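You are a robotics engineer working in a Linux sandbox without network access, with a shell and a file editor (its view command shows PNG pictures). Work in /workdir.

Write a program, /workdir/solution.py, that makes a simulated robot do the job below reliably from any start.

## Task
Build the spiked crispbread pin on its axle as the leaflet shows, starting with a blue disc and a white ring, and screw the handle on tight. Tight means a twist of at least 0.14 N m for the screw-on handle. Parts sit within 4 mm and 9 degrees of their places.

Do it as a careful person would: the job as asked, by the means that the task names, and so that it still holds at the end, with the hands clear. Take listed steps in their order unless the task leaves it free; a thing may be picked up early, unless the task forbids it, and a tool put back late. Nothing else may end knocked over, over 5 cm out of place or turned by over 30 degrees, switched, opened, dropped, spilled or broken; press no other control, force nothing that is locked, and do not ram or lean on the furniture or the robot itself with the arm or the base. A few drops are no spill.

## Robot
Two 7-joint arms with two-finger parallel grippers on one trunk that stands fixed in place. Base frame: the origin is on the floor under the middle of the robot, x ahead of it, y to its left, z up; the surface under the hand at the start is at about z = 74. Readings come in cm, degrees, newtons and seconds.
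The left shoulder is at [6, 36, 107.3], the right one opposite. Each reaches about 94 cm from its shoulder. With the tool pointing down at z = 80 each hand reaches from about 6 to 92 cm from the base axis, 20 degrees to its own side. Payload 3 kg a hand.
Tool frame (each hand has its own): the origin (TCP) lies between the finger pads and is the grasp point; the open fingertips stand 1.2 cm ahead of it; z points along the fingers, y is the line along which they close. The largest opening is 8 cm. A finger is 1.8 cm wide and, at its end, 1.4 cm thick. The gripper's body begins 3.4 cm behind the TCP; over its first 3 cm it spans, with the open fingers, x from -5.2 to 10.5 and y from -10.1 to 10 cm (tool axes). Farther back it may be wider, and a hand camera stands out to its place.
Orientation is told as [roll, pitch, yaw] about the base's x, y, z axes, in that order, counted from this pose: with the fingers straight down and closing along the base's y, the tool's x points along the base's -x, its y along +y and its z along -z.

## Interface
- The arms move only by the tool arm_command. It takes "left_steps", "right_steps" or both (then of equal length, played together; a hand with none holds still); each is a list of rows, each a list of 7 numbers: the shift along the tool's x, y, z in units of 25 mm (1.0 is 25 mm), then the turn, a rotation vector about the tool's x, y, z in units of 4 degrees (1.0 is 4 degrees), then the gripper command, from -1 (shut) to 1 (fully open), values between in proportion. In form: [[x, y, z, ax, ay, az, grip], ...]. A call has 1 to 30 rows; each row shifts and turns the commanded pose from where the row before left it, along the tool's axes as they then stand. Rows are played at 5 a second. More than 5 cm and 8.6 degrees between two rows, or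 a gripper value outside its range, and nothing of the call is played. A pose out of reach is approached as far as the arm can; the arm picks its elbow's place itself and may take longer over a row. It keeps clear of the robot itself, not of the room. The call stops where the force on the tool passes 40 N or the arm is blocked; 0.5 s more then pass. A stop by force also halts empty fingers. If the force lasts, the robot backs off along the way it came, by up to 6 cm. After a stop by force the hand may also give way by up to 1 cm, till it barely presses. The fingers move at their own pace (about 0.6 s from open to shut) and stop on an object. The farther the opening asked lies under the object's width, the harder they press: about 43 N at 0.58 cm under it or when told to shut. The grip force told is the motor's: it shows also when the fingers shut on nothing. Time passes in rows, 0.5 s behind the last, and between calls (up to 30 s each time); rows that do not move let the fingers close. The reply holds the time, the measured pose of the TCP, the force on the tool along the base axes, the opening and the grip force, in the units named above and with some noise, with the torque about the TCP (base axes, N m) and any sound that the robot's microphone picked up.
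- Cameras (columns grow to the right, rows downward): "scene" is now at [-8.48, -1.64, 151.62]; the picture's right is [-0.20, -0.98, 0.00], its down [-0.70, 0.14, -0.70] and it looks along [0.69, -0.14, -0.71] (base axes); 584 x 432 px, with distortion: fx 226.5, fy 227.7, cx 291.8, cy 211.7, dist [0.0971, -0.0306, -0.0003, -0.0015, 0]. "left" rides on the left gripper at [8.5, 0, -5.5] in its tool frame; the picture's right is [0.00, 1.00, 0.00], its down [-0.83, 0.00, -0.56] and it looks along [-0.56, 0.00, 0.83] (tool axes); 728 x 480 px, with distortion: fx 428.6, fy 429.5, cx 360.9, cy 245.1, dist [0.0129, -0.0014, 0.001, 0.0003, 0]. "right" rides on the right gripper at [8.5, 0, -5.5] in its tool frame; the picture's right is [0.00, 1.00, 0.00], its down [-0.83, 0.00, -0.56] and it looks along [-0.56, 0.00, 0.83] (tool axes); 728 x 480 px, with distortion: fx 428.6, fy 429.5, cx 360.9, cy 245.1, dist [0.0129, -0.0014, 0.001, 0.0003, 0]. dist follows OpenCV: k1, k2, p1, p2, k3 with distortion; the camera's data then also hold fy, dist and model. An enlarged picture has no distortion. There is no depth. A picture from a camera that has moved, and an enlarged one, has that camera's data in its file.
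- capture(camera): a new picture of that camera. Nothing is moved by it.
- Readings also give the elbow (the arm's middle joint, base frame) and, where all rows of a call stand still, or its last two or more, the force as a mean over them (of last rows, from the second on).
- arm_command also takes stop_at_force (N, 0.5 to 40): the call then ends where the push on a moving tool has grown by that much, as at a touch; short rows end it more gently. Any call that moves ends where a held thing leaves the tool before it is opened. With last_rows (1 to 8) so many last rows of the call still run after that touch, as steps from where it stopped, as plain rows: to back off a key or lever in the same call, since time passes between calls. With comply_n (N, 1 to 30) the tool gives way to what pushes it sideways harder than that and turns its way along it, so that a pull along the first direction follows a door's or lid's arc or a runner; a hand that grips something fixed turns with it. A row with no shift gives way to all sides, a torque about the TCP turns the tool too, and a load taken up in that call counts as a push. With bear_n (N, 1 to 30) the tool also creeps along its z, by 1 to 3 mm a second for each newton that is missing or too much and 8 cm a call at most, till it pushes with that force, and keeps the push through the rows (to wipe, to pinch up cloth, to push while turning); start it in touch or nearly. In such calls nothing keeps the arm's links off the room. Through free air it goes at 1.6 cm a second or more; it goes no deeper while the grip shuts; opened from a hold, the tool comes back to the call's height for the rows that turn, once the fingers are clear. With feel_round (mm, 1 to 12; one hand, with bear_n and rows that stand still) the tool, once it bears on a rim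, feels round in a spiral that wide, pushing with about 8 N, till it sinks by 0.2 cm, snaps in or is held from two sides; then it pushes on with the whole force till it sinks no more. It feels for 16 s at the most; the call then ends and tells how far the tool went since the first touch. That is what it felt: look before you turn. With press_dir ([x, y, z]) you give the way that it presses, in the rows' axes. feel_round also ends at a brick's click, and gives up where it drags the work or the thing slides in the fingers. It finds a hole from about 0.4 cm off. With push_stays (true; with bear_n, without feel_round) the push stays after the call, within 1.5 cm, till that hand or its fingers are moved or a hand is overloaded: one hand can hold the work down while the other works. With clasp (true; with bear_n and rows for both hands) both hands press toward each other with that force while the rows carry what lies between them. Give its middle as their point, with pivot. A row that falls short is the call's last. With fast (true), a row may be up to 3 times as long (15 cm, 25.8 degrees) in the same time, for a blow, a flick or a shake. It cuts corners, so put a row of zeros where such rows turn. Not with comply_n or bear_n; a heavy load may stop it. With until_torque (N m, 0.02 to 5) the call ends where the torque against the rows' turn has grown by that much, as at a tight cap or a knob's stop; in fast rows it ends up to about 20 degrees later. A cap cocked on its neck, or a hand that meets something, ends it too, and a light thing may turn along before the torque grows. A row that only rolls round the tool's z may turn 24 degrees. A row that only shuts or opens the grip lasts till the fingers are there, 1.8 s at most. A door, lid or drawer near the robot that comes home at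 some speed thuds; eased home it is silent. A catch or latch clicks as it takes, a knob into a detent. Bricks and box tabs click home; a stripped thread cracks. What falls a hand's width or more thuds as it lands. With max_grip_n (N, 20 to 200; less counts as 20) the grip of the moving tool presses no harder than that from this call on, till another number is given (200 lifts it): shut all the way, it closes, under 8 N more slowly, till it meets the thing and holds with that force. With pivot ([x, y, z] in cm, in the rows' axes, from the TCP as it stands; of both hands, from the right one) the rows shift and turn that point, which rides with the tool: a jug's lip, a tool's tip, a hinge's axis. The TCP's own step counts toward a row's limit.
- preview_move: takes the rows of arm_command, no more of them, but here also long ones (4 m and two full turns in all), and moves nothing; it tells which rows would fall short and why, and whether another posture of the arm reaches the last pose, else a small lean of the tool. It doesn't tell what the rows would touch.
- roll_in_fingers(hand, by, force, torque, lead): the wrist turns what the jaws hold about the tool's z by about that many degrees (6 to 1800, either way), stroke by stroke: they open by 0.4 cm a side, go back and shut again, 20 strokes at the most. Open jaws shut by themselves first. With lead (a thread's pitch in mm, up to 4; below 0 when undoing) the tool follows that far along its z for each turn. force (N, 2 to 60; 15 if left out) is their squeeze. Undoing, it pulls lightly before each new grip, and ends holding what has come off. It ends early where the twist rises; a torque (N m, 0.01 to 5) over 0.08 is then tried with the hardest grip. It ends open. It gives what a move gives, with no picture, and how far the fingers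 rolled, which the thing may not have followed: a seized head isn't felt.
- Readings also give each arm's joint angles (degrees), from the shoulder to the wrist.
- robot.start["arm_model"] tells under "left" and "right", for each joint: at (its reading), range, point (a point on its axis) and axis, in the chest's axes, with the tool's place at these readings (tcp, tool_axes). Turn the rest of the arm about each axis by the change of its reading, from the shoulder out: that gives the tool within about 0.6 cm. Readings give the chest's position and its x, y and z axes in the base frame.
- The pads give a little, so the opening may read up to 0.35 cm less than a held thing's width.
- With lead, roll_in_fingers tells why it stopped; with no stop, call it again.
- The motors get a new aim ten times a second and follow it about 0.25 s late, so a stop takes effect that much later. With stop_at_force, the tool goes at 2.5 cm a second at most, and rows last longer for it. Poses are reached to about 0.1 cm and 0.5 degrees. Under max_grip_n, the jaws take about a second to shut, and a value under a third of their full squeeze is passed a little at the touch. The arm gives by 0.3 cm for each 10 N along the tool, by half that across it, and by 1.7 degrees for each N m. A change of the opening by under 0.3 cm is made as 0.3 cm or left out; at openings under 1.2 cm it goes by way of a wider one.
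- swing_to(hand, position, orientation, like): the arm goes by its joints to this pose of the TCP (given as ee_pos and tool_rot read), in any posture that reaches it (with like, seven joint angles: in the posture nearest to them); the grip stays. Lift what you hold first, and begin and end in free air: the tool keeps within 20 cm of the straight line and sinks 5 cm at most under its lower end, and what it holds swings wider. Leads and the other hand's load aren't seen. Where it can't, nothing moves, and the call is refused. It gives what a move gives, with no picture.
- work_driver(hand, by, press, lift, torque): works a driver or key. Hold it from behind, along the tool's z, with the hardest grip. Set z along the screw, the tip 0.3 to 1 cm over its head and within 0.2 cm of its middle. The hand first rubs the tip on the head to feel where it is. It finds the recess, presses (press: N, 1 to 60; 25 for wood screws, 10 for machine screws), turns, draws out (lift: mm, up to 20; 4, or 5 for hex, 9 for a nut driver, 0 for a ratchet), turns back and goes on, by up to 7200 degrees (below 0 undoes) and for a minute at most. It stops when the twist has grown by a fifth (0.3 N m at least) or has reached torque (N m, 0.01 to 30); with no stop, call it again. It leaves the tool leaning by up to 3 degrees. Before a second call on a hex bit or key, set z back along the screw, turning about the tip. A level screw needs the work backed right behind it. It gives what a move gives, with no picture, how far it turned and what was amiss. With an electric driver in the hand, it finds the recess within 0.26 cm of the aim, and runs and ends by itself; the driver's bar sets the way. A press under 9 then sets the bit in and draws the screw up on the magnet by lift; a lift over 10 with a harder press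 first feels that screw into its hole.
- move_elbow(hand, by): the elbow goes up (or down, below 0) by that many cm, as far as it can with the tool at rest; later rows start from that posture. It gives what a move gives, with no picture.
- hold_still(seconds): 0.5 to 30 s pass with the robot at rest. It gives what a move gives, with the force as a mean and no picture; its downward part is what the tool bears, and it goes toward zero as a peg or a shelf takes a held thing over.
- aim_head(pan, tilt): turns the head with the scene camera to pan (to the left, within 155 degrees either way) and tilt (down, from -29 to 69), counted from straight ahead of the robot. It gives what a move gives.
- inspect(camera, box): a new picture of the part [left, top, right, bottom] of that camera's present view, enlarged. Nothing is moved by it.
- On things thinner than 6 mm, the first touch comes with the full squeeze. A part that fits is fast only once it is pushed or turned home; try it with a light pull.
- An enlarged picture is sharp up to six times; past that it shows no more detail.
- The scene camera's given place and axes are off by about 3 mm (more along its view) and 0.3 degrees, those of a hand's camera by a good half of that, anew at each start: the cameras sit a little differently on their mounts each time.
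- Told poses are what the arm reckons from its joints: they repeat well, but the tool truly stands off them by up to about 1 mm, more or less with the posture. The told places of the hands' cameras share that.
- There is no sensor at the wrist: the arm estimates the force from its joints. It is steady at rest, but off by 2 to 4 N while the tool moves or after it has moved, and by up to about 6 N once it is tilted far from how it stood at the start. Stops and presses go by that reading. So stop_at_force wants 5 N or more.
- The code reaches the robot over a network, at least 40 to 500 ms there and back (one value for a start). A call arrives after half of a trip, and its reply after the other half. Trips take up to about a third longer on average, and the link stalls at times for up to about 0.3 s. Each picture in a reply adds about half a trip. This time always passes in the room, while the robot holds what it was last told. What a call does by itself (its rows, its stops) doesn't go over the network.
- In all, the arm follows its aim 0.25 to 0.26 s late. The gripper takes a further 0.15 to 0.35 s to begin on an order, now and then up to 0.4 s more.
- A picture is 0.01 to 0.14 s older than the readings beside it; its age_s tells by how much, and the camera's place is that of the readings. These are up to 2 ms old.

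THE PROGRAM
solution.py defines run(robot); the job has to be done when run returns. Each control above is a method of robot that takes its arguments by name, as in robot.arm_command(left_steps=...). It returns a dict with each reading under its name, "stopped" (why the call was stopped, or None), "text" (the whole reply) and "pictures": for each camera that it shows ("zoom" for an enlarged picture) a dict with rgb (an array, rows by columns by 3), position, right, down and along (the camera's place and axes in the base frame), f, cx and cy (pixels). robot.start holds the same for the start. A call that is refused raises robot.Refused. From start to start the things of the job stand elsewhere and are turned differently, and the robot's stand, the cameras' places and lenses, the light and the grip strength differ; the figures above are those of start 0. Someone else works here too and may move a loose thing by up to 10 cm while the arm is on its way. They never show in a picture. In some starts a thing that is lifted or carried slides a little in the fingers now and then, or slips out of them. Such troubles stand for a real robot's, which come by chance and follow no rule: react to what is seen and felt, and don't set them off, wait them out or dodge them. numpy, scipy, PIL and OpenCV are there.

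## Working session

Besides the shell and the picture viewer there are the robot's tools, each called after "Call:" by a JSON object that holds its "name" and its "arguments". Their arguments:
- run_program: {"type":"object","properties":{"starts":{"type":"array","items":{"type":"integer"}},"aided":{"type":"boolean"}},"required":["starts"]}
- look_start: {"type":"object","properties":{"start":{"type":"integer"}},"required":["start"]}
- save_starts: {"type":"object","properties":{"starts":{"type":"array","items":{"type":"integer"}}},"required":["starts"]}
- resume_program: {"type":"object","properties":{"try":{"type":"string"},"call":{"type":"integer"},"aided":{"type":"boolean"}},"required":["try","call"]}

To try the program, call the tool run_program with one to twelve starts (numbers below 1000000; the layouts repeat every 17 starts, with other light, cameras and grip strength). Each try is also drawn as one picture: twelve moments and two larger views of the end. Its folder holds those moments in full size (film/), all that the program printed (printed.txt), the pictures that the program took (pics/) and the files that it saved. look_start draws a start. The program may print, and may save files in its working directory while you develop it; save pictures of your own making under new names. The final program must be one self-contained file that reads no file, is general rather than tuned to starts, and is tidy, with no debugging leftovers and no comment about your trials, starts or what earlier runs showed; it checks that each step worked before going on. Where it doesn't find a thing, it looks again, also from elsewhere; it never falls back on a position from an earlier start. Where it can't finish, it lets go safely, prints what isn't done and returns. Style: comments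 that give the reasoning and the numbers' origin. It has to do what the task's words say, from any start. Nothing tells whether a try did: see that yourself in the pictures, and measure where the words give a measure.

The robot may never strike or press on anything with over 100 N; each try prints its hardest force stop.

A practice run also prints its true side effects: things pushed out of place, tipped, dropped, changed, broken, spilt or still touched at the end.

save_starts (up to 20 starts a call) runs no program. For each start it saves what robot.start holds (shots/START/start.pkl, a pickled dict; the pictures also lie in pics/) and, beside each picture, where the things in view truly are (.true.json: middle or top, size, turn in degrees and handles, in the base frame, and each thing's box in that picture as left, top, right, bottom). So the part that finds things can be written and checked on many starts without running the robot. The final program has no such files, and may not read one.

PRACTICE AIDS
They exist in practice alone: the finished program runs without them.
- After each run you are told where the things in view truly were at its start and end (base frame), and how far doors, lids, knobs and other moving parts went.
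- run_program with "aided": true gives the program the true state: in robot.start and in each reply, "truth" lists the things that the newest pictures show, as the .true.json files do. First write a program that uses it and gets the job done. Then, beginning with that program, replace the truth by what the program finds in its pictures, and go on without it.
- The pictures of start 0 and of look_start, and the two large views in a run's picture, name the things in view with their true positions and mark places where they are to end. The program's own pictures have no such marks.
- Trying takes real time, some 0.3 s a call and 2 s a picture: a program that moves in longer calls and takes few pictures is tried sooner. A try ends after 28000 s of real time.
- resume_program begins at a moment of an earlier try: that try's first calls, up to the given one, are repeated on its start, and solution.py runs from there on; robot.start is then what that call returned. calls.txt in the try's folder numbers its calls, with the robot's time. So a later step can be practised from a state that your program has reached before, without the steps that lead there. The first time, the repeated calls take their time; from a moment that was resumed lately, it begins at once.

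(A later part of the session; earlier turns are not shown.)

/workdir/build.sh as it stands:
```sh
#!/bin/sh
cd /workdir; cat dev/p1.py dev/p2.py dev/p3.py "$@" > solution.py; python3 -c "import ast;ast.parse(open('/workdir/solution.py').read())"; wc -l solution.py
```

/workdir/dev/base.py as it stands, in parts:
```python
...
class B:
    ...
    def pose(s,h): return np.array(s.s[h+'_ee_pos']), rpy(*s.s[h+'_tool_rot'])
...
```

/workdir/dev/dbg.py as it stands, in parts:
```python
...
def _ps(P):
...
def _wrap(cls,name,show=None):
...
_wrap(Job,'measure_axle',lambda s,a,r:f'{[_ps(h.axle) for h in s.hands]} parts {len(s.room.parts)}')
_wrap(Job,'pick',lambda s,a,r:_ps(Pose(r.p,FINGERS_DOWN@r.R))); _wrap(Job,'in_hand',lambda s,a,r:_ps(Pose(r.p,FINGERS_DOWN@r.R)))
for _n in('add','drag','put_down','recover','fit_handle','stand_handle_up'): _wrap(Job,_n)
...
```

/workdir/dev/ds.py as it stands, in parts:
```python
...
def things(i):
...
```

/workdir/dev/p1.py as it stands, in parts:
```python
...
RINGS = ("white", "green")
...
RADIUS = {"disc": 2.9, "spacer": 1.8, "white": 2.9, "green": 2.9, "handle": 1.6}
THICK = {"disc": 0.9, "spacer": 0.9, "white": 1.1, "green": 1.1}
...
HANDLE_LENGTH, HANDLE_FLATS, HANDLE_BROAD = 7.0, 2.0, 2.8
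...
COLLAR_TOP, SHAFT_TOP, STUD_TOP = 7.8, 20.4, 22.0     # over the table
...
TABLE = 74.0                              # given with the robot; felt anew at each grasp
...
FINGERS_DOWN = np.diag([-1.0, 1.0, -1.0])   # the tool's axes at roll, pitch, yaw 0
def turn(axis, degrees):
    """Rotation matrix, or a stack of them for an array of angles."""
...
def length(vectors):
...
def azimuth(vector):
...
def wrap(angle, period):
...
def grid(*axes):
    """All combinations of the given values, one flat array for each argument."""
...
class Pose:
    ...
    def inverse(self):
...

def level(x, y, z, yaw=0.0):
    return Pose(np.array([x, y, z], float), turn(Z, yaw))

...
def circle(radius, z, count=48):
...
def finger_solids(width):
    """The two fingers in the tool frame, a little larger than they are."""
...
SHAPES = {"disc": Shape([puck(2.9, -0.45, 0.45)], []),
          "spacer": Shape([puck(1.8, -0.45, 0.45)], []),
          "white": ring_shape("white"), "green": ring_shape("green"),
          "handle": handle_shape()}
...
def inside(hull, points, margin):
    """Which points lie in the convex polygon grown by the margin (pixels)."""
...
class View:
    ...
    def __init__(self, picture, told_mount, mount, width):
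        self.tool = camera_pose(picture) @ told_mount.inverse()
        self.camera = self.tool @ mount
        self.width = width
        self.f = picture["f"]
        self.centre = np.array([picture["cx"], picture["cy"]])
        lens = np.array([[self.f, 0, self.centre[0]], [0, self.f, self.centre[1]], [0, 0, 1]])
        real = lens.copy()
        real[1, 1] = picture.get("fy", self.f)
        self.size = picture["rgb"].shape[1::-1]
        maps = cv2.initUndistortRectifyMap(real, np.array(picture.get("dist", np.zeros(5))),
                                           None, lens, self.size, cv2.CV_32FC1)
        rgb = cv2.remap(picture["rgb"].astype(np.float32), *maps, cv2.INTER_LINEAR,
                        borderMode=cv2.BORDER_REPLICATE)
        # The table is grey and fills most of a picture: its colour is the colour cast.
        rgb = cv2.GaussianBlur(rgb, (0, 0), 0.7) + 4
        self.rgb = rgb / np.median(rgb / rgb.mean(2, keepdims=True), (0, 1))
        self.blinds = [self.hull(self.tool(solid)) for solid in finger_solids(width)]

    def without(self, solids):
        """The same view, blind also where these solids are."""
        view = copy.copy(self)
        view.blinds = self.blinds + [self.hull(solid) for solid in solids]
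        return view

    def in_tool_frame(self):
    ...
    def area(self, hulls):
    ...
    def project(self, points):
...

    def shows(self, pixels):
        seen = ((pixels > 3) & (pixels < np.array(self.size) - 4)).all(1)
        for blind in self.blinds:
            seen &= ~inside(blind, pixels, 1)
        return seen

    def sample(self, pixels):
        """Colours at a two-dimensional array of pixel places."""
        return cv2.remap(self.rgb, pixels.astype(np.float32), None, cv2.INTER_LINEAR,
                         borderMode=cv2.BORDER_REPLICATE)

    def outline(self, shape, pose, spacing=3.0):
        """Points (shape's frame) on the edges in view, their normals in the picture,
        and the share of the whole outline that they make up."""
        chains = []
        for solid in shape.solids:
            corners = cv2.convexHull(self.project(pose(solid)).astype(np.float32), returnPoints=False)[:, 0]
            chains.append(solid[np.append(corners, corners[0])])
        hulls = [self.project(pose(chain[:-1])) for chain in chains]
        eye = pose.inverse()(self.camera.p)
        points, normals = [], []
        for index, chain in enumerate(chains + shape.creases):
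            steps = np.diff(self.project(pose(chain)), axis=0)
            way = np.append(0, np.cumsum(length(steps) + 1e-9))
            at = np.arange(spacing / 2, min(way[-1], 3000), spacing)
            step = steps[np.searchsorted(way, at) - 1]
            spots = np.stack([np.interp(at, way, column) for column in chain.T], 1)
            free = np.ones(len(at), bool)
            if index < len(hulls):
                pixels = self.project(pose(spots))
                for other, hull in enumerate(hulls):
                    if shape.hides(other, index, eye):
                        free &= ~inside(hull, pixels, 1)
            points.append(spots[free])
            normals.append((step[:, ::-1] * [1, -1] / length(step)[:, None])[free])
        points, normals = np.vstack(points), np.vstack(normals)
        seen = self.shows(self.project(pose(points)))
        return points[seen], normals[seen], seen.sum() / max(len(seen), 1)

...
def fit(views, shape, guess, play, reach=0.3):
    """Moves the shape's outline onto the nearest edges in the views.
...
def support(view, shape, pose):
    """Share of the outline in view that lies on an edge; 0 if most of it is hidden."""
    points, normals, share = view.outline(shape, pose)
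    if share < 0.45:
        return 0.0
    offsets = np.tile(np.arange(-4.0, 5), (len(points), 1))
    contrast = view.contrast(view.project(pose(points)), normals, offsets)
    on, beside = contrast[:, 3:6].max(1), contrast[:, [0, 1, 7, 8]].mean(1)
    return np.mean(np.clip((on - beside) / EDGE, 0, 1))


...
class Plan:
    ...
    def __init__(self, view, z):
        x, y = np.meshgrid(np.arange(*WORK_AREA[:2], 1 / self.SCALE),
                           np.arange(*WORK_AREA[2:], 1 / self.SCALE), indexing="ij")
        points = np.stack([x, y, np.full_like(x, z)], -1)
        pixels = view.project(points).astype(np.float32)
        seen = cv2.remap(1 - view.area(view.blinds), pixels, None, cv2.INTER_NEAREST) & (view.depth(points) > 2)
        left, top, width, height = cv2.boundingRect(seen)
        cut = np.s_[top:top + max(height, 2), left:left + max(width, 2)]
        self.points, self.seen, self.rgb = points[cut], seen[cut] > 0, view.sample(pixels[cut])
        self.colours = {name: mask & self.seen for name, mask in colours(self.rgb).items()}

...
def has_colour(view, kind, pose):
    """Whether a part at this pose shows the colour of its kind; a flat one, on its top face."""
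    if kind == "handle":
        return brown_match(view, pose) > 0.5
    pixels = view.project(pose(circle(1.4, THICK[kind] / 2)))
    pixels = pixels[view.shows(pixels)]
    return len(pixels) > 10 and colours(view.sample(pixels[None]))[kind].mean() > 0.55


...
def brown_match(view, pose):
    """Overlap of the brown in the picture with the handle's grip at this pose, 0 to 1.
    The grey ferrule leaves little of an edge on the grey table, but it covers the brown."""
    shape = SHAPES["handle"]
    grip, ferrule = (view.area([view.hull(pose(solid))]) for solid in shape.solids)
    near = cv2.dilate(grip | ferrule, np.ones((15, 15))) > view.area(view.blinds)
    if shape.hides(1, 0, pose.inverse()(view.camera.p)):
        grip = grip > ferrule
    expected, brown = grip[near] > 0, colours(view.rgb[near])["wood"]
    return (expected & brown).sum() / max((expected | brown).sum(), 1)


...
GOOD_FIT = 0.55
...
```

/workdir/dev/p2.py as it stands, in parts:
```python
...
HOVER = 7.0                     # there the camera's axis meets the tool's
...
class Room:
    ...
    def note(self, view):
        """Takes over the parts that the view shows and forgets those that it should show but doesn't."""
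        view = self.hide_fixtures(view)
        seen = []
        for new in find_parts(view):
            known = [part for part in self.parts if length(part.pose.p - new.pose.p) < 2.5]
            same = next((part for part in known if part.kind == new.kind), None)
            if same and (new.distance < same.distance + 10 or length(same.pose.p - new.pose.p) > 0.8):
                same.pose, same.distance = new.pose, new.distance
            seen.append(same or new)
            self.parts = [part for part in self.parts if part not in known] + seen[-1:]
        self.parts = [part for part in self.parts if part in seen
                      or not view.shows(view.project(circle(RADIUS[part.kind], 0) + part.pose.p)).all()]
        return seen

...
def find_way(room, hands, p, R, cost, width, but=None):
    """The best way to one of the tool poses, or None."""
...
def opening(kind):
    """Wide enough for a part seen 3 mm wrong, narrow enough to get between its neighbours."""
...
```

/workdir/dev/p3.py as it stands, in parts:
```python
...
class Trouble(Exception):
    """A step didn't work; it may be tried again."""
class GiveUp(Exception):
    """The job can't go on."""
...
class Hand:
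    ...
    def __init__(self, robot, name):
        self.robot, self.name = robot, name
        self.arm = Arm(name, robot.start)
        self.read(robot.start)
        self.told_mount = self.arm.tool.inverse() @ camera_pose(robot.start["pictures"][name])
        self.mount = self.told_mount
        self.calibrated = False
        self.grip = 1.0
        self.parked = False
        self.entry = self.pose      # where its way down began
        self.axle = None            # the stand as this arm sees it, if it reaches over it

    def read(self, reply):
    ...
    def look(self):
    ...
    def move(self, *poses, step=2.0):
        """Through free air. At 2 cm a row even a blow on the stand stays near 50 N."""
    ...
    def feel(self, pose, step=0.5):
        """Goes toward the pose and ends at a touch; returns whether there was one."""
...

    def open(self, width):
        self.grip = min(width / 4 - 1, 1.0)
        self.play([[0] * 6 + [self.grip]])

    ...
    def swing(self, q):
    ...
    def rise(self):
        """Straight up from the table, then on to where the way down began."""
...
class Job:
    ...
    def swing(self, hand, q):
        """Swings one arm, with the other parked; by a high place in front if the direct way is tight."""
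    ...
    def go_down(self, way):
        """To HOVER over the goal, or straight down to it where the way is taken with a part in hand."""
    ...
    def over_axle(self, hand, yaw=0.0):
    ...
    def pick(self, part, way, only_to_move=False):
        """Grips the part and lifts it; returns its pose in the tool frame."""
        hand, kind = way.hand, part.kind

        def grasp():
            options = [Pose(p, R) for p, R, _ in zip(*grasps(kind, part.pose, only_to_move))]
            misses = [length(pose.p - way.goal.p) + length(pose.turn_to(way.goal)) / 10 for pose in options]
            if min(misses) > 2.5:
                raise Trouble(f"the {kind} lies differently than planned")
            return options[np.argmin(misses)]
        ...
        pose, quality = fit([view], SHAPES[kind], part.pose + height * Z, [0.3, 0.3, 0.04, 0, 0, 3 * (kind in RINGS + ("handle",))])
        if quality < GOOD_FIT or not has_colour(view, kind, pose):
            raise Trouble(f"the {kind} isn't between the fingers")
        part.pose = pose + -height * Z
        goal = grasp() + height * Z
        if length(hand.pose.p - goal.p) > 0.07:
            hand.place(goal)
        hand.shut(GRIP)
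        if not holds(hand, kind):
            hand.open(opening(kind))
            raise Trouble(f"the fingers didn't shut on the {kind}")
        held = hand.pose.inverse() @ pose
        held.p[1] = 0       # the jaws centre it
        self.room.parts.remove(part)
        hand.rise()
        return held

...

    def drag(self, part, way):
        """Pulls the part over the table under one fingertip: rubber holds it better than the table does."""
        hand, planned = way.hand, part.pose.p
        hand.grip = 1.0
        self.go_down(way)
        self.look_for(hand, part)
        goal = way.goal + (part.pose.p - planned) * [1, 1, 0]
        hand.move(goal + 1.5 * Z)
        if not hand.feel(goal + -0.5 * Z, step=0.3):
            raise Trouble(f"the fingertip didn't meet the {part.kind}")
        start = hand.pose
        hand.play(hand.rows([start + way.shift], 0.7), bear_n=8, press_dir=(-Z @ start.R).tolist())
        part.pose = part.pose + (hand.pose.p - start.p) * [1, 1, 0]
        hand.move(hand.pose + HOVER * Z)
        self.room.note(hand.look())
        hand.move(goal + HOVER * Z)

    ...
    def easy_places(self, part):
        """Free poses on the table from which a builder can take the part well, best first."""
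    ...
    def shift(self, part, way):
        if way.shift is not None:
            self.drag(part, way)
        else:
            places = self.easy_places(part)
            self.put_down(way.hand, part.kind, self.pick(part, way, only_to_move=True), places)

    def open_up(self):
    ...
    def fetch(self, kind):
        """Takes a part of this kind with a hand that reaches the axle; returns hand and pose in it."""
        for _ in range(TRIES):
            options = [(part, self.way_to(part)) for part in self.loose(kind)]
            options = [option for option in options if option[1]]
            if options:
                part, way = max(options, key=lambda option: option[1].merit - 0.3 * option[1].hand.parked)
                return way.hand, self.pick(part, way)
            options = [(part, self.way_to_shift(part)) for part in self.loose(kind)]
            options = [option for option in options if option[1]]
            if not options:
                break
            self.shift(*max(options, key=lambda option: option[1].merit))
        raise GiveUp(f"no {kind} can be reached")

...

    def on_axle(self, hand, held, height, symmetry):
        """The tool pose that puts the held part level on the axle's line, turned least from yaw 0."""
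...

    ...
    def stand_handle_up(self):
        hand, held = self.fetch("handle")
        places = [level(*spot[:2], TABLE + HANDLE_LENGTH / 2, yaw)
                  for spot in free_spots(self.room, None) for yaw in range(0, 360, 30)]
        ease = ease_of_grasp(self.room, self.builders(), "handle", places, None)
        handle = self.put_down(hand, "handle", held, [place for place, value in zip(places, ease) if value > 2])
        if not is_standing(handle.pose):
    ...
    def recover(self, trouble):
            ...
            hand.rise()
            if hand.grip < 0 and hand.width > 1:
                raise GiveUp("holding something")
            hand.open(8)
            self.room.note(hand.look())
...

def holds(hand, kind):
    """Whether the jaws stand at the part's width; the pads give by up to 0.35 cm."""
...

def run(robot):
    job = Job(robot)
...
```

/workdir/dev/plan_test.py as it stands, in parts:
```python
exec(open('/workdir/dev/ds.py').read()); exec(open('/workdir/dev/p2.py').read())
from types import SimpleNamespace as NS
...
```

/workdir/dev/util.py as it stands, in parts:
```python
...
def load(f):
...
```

View /workdir/pics/m1.png

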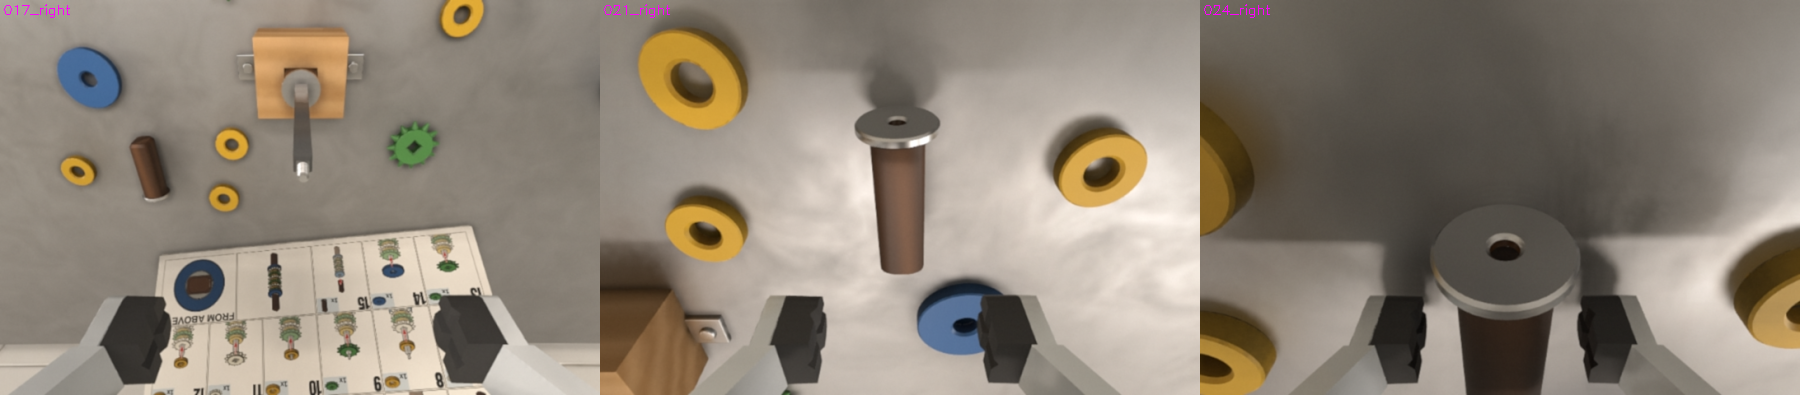

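```bash
cd /workdir && cat > dev/ed.py <<'E'
class Ed:
    def __init__(s,f): s.f='/workdir/dev/'+f; s.s=open(s.f).read()
    def rep(s,a,b):
        assert s.s.count(a)==1,(s.s.count(a),a); s.s=s.s.replace(a,b); s.save()
    def between(s,a,b,new):
        i=s.s.index(a); j=s.s.index(b,i); s.s=s.s[:i]+new+s.s[j:]; s.save()
    def save(s): open(s.f,'w').write(s.s)
E
python3 - <<'E'
import sys; sys.path.insert(0,'/workdir/dev')
from ed import Ed
e=Ed('p1.py')
e.rep("self.blinds = [self.hull(self.tool(solid)) for solid in finger_solids(width)]","self.blinds = [self.blind(self.tool(solid)) for solid in finger_solids(width)]")
e.rep("view.blinds = self.blinds + [self.hull(solid) for solid in solids]","view.blinds = self.blinds + [self.blind(solid) for solid in solids]")
e.between("    def shows(self, pixels):","    def sample(",'''    def blind(self, solid):
        """The solid's outline in the picture, and the depth from which on it hides things."""
        return self.hull(solid), self.depth(solid).min()

    def hidden(self):
        return self.area(hull for hull, _ in self.blinds)

    def shows(self, points):
        pixels = self.project(points)
        seen = ((pixels > 3) & (pixels < np.array(self.size) - 4)).all(1)
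        for hull, depth in self.blinds:
            seen &= ~(inside(hull, pixels, 1) & (self.depth(points) > depth))
        return seen

''')
e.rep("seen = self.shows(self.project(pose(points)))","seen = self.shows(pose(points))")
e.rep("if share < 0.45:","if share < 0.35:")
e.rep("1 - view.area(view.blinds)","1 - view.hidden()")
e.rep("> view.area(view.blinds)","> view.hidden()")
e.rep('''    pixels = view.project(pose(circle(1.4, THICK[kind] / 2)))
    pixels = pixels[view.shows(pixels)]
''','''    face = pose(circle(1.4, THICK[kind] / 2))
    pixels = view.project(face[view.shows(face)])
''')
e=Ed('p2.py')
e.rep("view.shows(view.project(circle(RADIUS[part.kind], 0) + part.pose.p)).all()","view.shows(circle(RADIUS[part.kind], 0) + part.pose.p).all()")
e=Ed('p3.py')
e.rep('''        self.axle = None  ''','''        self.load = None            # the part in its fingers, with the pose that it lay in
        self.held = None            # that part's pose in the tool frame
        self.axle = None  ''')
e.rep('''    def open(self, width):
''','''    def holds(self, kind):
        """Whether the jaws stand at the part's width; the pads give by up to 0.35 cm."""
        least, most = (HANDLE_FLATS, 3.0) if kind == "handle" else (2 * RADIUS[kind] - 0.2, 2 * RADIUS[kind])
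        return least - 0.4 < self.width < most + 0.1

    def open(self, width):
        self.load = None
''')
e.between("def holds(hand, kind):","def run(robot)","")
e.between("        if not holds(hand, kind):\n            hand.open","    def drag(self",'''        if not hand.holds(kind):
            hand.open(opening(kind))
            raise Trouble(f"the fingers didn't shut on the {kind}")
        hand.load, hand.held = part, hand.pose.inverse() @ pose
        hand.held.p[1] = 0      # the jaws centre it
        self.room.parts.remove(part)
        hand.rise()

    def check_load(self, hand):
        """Measures where the part now sits in the fingers; it may have slid on the way."""
        kind, held = hand.load.kind, hand.held
        if not hand.holds(kind):
            raise Trouble(f"the {kind} slipped out of the fingers")
        view = hand.look()
        own = view.in_tool_frame()
        play = [0.3, 0.1, 0.3, 2, 4, 4 * (kind in RINGS + ("handle",))]
        best, quality = fit([own], SHAPES[kind], held, play)
        if quality < 0.8:
            for x, z, tilt in zip(*grid([-0.5, 0, 0.5], [0, 0.5], [-12, 0, 12])):
                guess = Pose(held.p + [x, 0, z], turn(Y, tilt) @ held.R)
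                other, other_quality = fit([own], SHAPES[kind], guess, np.multiply(play, 2), 0.5)
                if other_quality > quality + 0.05:
                    best, quality = other, other_quality
        if quality > GOOD_FIT:
            hand.held = best
        return view

    def put_down(self, hand, places):
        """Sets the held part down in the best of these poses and returns it as it lies then."""
        kind = hand.load.kind
        tools = [place @ hand.held.inverse() for place in places]
        way = find_way(self.room, [hand], np.array([tool.p for tool in tools]), np.array([tool.R for tool in tools]),
                       np.arange(len(tools)) / len(tools), opening(kind)) if tools else None
        if not way:
            raise Trouble(f"there is no room to put the {kind} down")
        place = way.goal @ hand.held
        self.go_down(way)
        self.check_load(hand)
        tool = place @ hand.held.inverse()
        hand.move(tool + 2 * Z)
        touched = hand.feel(tool + -0.6 * Z, step=0.3)
        hand.open(opening(kind) + 0.6)
        hand.move(hand.pose + HOVER * Z)
        seen = [part for part in self.room.note(hand.look()) if part.kind == kind and length(part.pose.p - place.p) < 3]
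        if not touched or not seen:
            raise Trouble(f"the {kind} isn't where it was put down")
        return seen[0]

''')
e.rep('"""Grips the part and lifts it; returns its pose in the tool frame."""','"""Grips the part and lifts it."""')
e.rep("            self.put_down(way.hand, part.kind, self.pick(part, way, only_to_move=True), places)","            self.pick(part, way, only_to_move=True)\n            self.put_down(way.hand, places)")
e.rep("returns hand and pose in it.","returns that hand.")
e.rep("                return way.hand, self.pick(part, way)","                self.pick(part, way)\n                return way.hand")
e.between("    def on_axle(self","        hand.open(opening(kind))\n        hand.rise()",'''    def on_axle(self, hand, height, symmetry, yaw=0):
        """The tool pose nearest to this yaw that holds the part level on the axle's line."""
        tools = [hand.axle @ level(0, 0, height, spin) @ hand.held.inverse() for spin in range(0, 360, symmetry)]
        return min(tools, key=lambda tool: abs(wrap(tool_yaw(tool) - yaw, 360)))

    def add(self, kind):
        hand = self.fetch(kind)
        symmetry = 90 if kind in RINGS else 5
        yaw = tool_yaw(self.on_axle(hand, 0, symmetry))
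        self.swing(hand, self.over_axle(hand, yaw))
        seat = self.room.stack_top - TABLE + THICK[kind] / 2
        # The palm, 3.4 cm behind the TCP, must stay over the stud; from there the part slides home.
        lowest = STUD_TOP - 3.3
        for _ in range(3):
            hand.move(self.on_axle(hand, STUD_TOP + 2, symmetry, yaw))
            self.check_load(hand)
            hand.place(self.on_axle(hand, STUD_TOP + 1.2, symmetry, yaw))
            hand.feel(self.on_axle(hand, max(lowest, seat - 0.1), symmetry, yaw))
            if not hand.holds(kind):
                raise Trouble(f"the {kind} slipped out of the fingers")
            if (hand.pose @ hand.held).p[2] - TABLE < max(lowest, seat) + 0.5:
                break
            hand.move(hand.pose + 3 * Z, step=1.0)
        else:
            raise Trouble(f"the {kind} doesn't go onto the axle")
''')
e.rep('''        hand, held = self.fetch("handle")
        places''','''        hand = self.fetch("handle")
        places''')
e.rep('self.put_down(hand, "handle", held, [place','self.put_down(hand, [place')
e.rep('''        hand, held = self.fetch("handle")
        raise''','''        hand = self.fetch("handle")
        raise''')
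e.rep('''            if hand.grip < 0 and hand.width > 1:
                raise GiveUp("holding something")
''','''            if hand.load and hand.holds(hand.load.kind):
                self.put_down(hand, self.easy_places(hand.load))
                hand.rise()
''')
e=Ed('p1.py')
e.rep("def level(x, y","def tool_yaw(tool):\n    return wrap(azimuth(tool.R[:, 1]) - 90, 360)\n\n\ndef level(x, y")
e=Ed('dbg.py')
e.rep("_wrap(Job,'pick',lambda s,a,r:_ps(Pose(r.p,FINGERS_DOWN@r.R))); _wrap(Job,'in_hand',lambda s,a,r:_ps(Pose(r.p,FINGERS_DOWN@r.R)))",
'''def _held(h):
    r=h.held; out=_ps(Pose(r.p,FINGERS_DOWN@r.R))
    T=[t for t in (_TRUTH[0] or []) if length(np.array(t['centre'])-(h.pose@r).p)<2]
    return out+''.join(f" TRUE {h.pose.inverse()(np.array(t['centre']))} tilt {t['tilt']}" for t in T)
_wrap(Job,'pick',lambda s,a,r:_held(a[1].hand)); _wrap(Job,'check_load',lambda s,a,r:_held(a[0]))''')
e.rep("'in_hand'","'check_load'")
E
./build.sh dev/dbg.py
```

```text
1504 solution.py
```

Call:
{"name": "run_program", "arguments": {"starts": [13], "aided": true}}

```text
start 13: the program ran to its end; ended at 633 s after 395 calls; force stops 0; side effects: docker handle is still touched; picture: runs/009_start13/film.png
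truly, at the start (base frame, cm): end disc middle [63.6, 38.7, 74.4], turned -164.0 degrees; white spiked ring middle [42.4, -8.8, 74.5], turned 20.0 degrees; ring spacer middle [70.2, -2.7, 74.4], turned -122.0 degrees; green spiked ring middle [49.7, 38.4, 74.5], turned 165.0 degrees; ring spacer middle [77.4, -4.4, 74.4], turned -150.0 degrees; white spiked ring middle [47.3, -18.7, 74.5], turned -146.0 degrees; ring spacer middle [47.8, 21.7, 74.4], turned 122.0 degrees; green spiked ring middle [53.4, -1.8, 74.5], turned -98.0 degrees; ring spacer middle [73.5, -20.9, 74.4], turned -50.0 degrees; white spiked ring middle [44.8, 10.9, 74.5], turned -118.0 degrees; ring spacer middle [57.5, 19.6, 74.4], turned 17.0 degrees; green spiked ring middle [70.5, 17.6, 74.5], turned -130.0 degrees; end disc middle [63.0, -16.1, 74.4], turned 155.0 degrees; screw-on handle middle [72.7, -12.2, 75.5], turned -178.0 degrees; pin axle middle [62.0, 5.0, 85.4], turned -90.0 degrees
truly, at the end (base frame, cm): end disc middle [62.0, 5.0, 94.1], turned -163.0 degrees; white spiked ring middle [62.0, 5.0, 87.2], turned -1.0 degrees; green spiked ring middle [62.0, 4.9, 85.2], turned 180.0 degrees; white spiked ring middle [62.0, 5.0, 91.1], turned -92.0 degrees; white spiked ring middle [62.0, 5.0, 83.2], turned -91.0 degrees; green spiked ring middle [62.0, 5.0, 89.2], turned 179.0 degrees; end disc middle [61.9, 5.0, 82.2], turned 155.0 degrees; screw-on handle middle [42.0, -8.7, 104.0], turned -115.0 degrees; pin axle middle [62.0, 5.0, 85.4], turned -90.0 degrees
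Trying again: the handle isn't between the fingers.
Trying again: the handle isn't between the fingers.
Trying again: the handle isn't between the fingers.
Trying again: the handle isn't between the fingers.
Trying again: the handle isn't between the fingers.
Trying again: the handle is no longer where it was seen.
Trying again: the handle is no longer where it was seen.
Trying again: the handle isn't between the fingers.
Trying again: the handle is no longer where it was seen.
Trying again: the handle isn't where it was put down.
Not done: stop here.
calls 395 wall 646s cpu 61s
```

```bash
cd /workdir && f=runs/009_start13/dbg.txt; grep -n '^< check_load\|^< pick \[\|sees_on' $f | cut -c1-150 | head -42; n=$(grep -n '> add spacer' $f | head -1 | cut -d: -f1); sed -n "$n,+27p" $f | cut -c1-190
```

```text
130:< pick [0.02 0.   0.02] [169.4  87.7 169.6] TRUE [-0.06 -0.04  0.04] tilt 92
137:< check_load [-0.03  0.01  0.07] [-179.2   87.6 -178.8] TRUE [-0.06 -0.03  0.04] tilt 92
156:< pick [0.02 0.   0.91] [0.  0.  0.4] TRUE [-0.04  0.03  0.82] tilt 0
162:< check_load [ 0.02 -0.01  0.89] [-0.1  0.2  0.4] TRUE [ 0.01 -0.02  0.91] tilt 0
170:    fit[sees_on_stack] [61.82  4.92 82.07] [ 0.1  0.3 -0. ] moved [-0.02  0.   -0.19] q 1.00
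183:< pick [-0.01  0.    0.79] [-0.1 -0.  74.6] TRUE [-0.09  0.05  0.71] tilt 0
207:< check_load [-0.02  0.    0.77] [ 0.8  0.1 75. ] TRUE [-0.11  0.    0.7 ] tilt 0
215:    fit[sees_on_stack] [61.85  4.83 83.46] [-0.  -0.1 -0.2] moved [ 0.01 -0.08  0.21] q 0.90
228:< pick [-0.09  0.    0.92] [-0.   0.1 -0.3] TRUE [-0.11  0.01  0.86] tilt 0
234:< check_load [-0.13 -0.01  0.92] [ 0.   0.3 -0.3] TRUE [-0.12 -0.01  0.91] tilt 0
240:    fit[sees_on_stack] [62.01  4.99 84.03] [-0.1 -0.  -0. ] moved [ 0.17  0.07 -0.22] q 1.00
258:< pick [-0.01  0.    0.77] [  0.    0.  -29.8] TRUE [-0.01 -0.05  0.74] tilt 0
264:< check_load [-0.05 -0.    0.76] [ -0.1   0.  -29.9] TRUE [-0.06 -0.02  0.78] tilt 0
270:    fit[sees_on_stack] [61.95  4.97 85.32] [ 0.1 -0.1 -0.3] moved [-0.07 -0.03  0.08] q 0.92
284:< pick [0.04 0.   0.94] [ 0.1  0.2 30.1] TRUE [ 0.05 -0.04  0.95] tilt 0
290:< check_load [ 0.02 -0.    0.94] [ 0.1  0.1 30.1] TRUE [ 0.04 -0.04  1.03] tilt 0
298:    fit[sees_on_stack] [62.    4.97 86.23] [ 0.1 -0.1 -0. ] moved [-0.01 -0.02 -0.  ] q 1.00
314:< pick [-0.06  0.    0.73] [ 0.1 -0.1 14.8] TRUE [-0.08  0.    0.84] tilt 0
320:< check_load [-0.16  0.02  0.75] [-0.2  0.6 15.3] TRUE [-0.15 -0.07  0.79] tilt 0
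327:    fit[sees_on_stack] [61.96  5.03 87.29] [-0.  -0.1 -0.9] moved [-0.05  0.03  0.06] q 0.92
340:< pick [0.08 0.   0.93] [-0.   0.5 -0.1] TRUE [0.05 0.   0.92] tilt 0
346:< check_load [ 0.05 -0.    0.93] [ 0.   0.5 -0.1] TRUE [ 0.08 -0.09  0.96] tilt 0
353:    fit[sees_on_stack] [62.04  5.14 88.08] [-0.2 -0.  -0. ] moved [ 0.03  0.15 -0.16] q 1.00
367:< pick [0.04 0.   0.77] [ 0.1  0.2 30.2] TRUE [-0.01 -0.06  0.75] tilt 0
373:< check_load [0.02 0.   0.71] [ 0.2  0.1 30.3] TRUE [ 0.02 -0.05  0.75] tilt 0
381:    fit[sees_on_stack] [61.96  5.04 89.23] [-0.3  0.  -0.1] moved [-0.06  0.05 -0.01] q 0.95
395:< pick [-0.02  0.    0.93] [ 0.1  0.1 -0.3] TRUE [-0.08  0.    0.85] tilt 0
402:< check_load [-0.03 -0.    0.93] [ 0.1  0.3 -0.3] TRUE [-0.08  0.01  0.86] tilt 0
408:    fit[sees_on_stack] [61.88  4.91 90.16] [-0.1  0.1 -0. ] moved [ 0.04 -0.01 -0.09] q 1.00
423:< pick [0.03 0.   0.8 ] [ 0.1  0.4 45. ] TRUE [-0.01 -0.01  0.89] tilt 0
429:< check_load [-0.03 -0.01  0.8 ] [ 0.7  0.8 45. ] TRUE [0.01 0.04 0.81] tilt 0
435:    fit[sees_on_stack] [62.01  4.99 91.25] [ 0.2 -0.1 -1.5] moved [-0.   -0.    0.02] q 0.92
454:< pick [-0.02  0.    0.91] [ 0.2 -0.1 -0.3] TRUE [-0.   -0.04  0.89] tilt 0
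460:< check_load [-0.03 -0.01  0.92] [ 0.2  0.1 -0.3] TRUE [-0.06 -0.03  0.82] tilt 0
468:    fit[sees_on_stack] [61.96  4.96 92.02] [ 0.  0. -0.] moved [ 0.11  0.05 -0.23] q 1.00
484:< pick [-0.02  0.    0.82] [ 0.  -0.2 -0.2] TRUE [-0.11 -0.01  0.78] tilt 0
508:< check_load [-0.09 -0.01  0.84] [ 0.2 -0.   0. ] TRUE [-0.12  0.02  0.83] tilt 0
516:    fit[sees_on_stack] [61.89  4.88 93.1 ] [-0.1  0.3  0.1] moved [ 0.05 -0.03 -0.15] q 0.94
533:< pick [-0.01  0.    0.94] [0.  0.3 0.2] TRUE [-0.02 -0.01  0.9 ] tilt 0
539:< check_load [-0.03  0.    0.92] [0.1 0.3 0.2] TRUE [ 0.02 -0.04  0.99] tilt 0
547:    fit[sees_on_stack] [62.03  5.02 94.08] [-0.1  0.1 -0. ] moved [ 0.02  0.03 -0.15] q 1.00
561:< pick [1.42 0.   1.51] [ 0.2 46.8  0.2] TRUE [1.47 0.03 1.52] tilt 92
> add spacer
> pick spacer@[ 73.49 -20.98  74.38] way(right [ 73.49 -20.98  75.3 ] [0. 0. 0.] room 3.0 shift None)
  #136 t248.6 swing r n0 [73.53, -20.91, 105.05] [0.0, 0.1, 0.2] F [-1.2, -1.5, -0.8] T -0.11 w 7.02 0.0 q [13, 27, 0, 84, 0, 69, 12] {'like': [12.55, 26.7, 0.0, 84.38, -0.01, 68.93, 12.54]}
  #137 t252.3 arm_c r n12 [73.49, -21.12, 82.17] [0.0, -0.1, -0.2] F [-2.6, 0.8, 0.5] T 0.07 w 4.81 0.0 q [12, 43, 0, 93, 0, 44, 13]   
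  #138 capture right
  #139 t253.7 arm_c r n3 [73.39, -20.98, 77.32] [0.0, -0.1, -0.2] F [-0.2, -0.4, 0.4] T 0.13 w 4.81 0.0 q [13, 49, 0, 91, 0, 40, 13]   
  #140 t256.3 arm_c r n10 [73.45, -20.98, 75.21] [0.0, -0.1, -0.2] F [-0.9, 0.0, 0.2] T 0.08 w 4.81 0.1 q [12, 51, 0, 90, 0, 39, 13] {'stop_at_force': 7} stopped in row 10 (right hand): the 
  #141 t257.1 arm_c r n1 [73.44, -20.97, 75.3] [0.0, -0.1, 0.3] F [-1.1, -1.2, -1.2] T 0.03 w 4.81 0.0 q [12, 51, 0, 90, 0, 39, 12]   
  #142 capture right
    fit[pick] [ 73.46 -20.96  74.38] [0. 0. 0.] moved [ 0.04  0.02 -0.02] q 1.00
  #143 t259.0 arm_c r n1 [73.37, -21.0, 75.3] [0.0, -0.1, 0.3] F [-0.1, -1.0, -0.4] T 0.01 w 3.48 29.5 q [12, 51, 0, 90, 0, 39, 12] {'max_grip_n': 35}  
  #144 t262.1 arm_c r n13 [73.59, -21.01, 104.96] [-0.1, 0.2, 0.3] F [-2.0, -1.4, -0.1] T -0.08 w 3.48 28.7 q [12, 27, 0, 84, 0, 69, 12]   
< pick [-0.09  0.    0.92] [-0.   0.1 -0.3] TRUE [-0.11  0.01  0.86] tilt 0
  #145 t264.3 swing r n0 [62.12, 4.89, 105.06] [0.1, 0.0, 0.3] F [-1.7, -0.6, -1.0] T -0.12 w 3.48 28.8 q [35, 27, 1, 84, -1, 69, 36] {'like': [36.2, 27.25, 0.0, 83.53, -0.0, 69.24, 35.9]}  
  #146 t266.5 arm_c r n4 [61.68, 5.01, 98.91] [0.1, 0.0, 0.3] F [0.9, -1.1, -1.6] T 0.05 w 3.48 28.9 q [35, 29, 2, 89, -1, 61, 37]   
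> check_load 
  #147 capture right
    fit[check_load] [-0.13 -0.01  0.92] [-180.    -0.3 -179.7] moved [-0.04 -0.01 -0.01] q 1.00
< check_load [-0.13 -0.01  0.92] [ 0.   0.3 -0.3] TRUE [-0.12 -0.01  0.91] tilt 0
  #148 t267.4 arm_c r n1 [61.71, 4.94, 98.12] [-0.3, -0.7, 0.3] F [0.2, -1.7, -0.7] T -0.02 w 3.48 29.1 q [35, 30, 1, 90, -2, 60, 37]   
  #149 t270.0 arm_c r n10 [61.71, 4.97, 93.58] [-0.1, -0.2, 0.3] F [-1.5, -1.1, -0.5] T -0.01 w 3.48 29.3 q [35, 33, 2, 92, -1, 55, 37] {'stop_at_force': 7}  
  #150 t271.0 arm_c r n1 [61.66, 4.92, 93.65] [-0.1, -0.2, 0.3] F [-0.3, -2.7, -0.3] T -0.01 w 4.78 0.1 q [35, 33, 2, 92, -1, 55, 37]   
  #151 t272.6 arm_c r n5 [62.1, 4.97, 104.92] [-0.1, -0.1, 0.3] F [-0.5, -0.9, 0.6] T -0.31 w 4.78 0.2 q [35, 27, 2, 84, -1, 69, 36]   
  #152 capture right
    fit[sees_on_stack] [62.01  4.99 84.03] [-0.1 -0.  -0. ] moved [ 0.17  0.07 -0.22] q 1.00
> add green
> pick green@[49.63 38.46 74.55] way(left [49.63 38.46 75.3 ] [ 0.   0.  14.7] room 3.0 shift None)
  #153 t276.1 swing r n0 [41.94, -45.03, 107.96] [0.1, 0.0, 0.1] F [1.1, 0.0, 0.8] T 0.1 w 4.78 0.1 q [-13, -32, -1, 149, 0, 63, -14] {'like': [-14.01, -31.94, 0.0, 148.46, 0.0, 63.49, -14.0
```

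```bash
cd /workdir && f=runs/009_start13/dbg.txt; n=$(grep -n '> fit_handle' $f | head -1 | cut -d: -f1); tail -n +$n $f | grep -v 'arm_c\|swing\|fit\[check\|^< fit_h\|^< stand\|^> fit_h\|^> stand\|> recover' | cut -c1-170; cat runs/009_start13/calls.txt | tail -3
```

```text
> pick handle@[ 57.01 -33.    75.55] way(right [ 57.05 -35.    75.58] [  0.   45.  -88.7] room 3.0 shift None)
  #365 capture right
  #367 capture right
    fit[pick] [ 57.01 -33.04  75.52] [178.2  88.3  89.5] moved [0.03 0.01 0.03] q 0.97
< pick [1.42 0.   1.51] [ 0.2 46.8  0.2] TRUE [1.47 0.03 1.52] tilt 92
> put_down  
> check_load 
  #373 capture right
< check_load [ 1.55 -0.01  1.38] [ 0.1 45.9 -0.1] TRUE [1.43 0.01 1.57] tilt 0
  #378 capture right
< put_down !! Trouble("the handle isn't where it was put down")
  #381 capture right
  #384 capture right
> pick handle@[41.88 -8.85 77.52] way(left [41.89 -8.84 78.62] [ 0.   0.  55.4] room 3.0 shift None)
  #388 capture left
  #390 capture left
    fit[pick] [42.04 -8.92 77.46] [-0.4 -1.8 64.7] moved [-0.21 -0.17  0.01] q 0.88
< pick [0.   0.   1.07] [-0.1 -1.5  0.1] TRUE [-0.08 -0.04  1.02] tilt 0
393 629.2 s arm_command
394 630.4 s arm_command
395 633.1 s arm_command
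```

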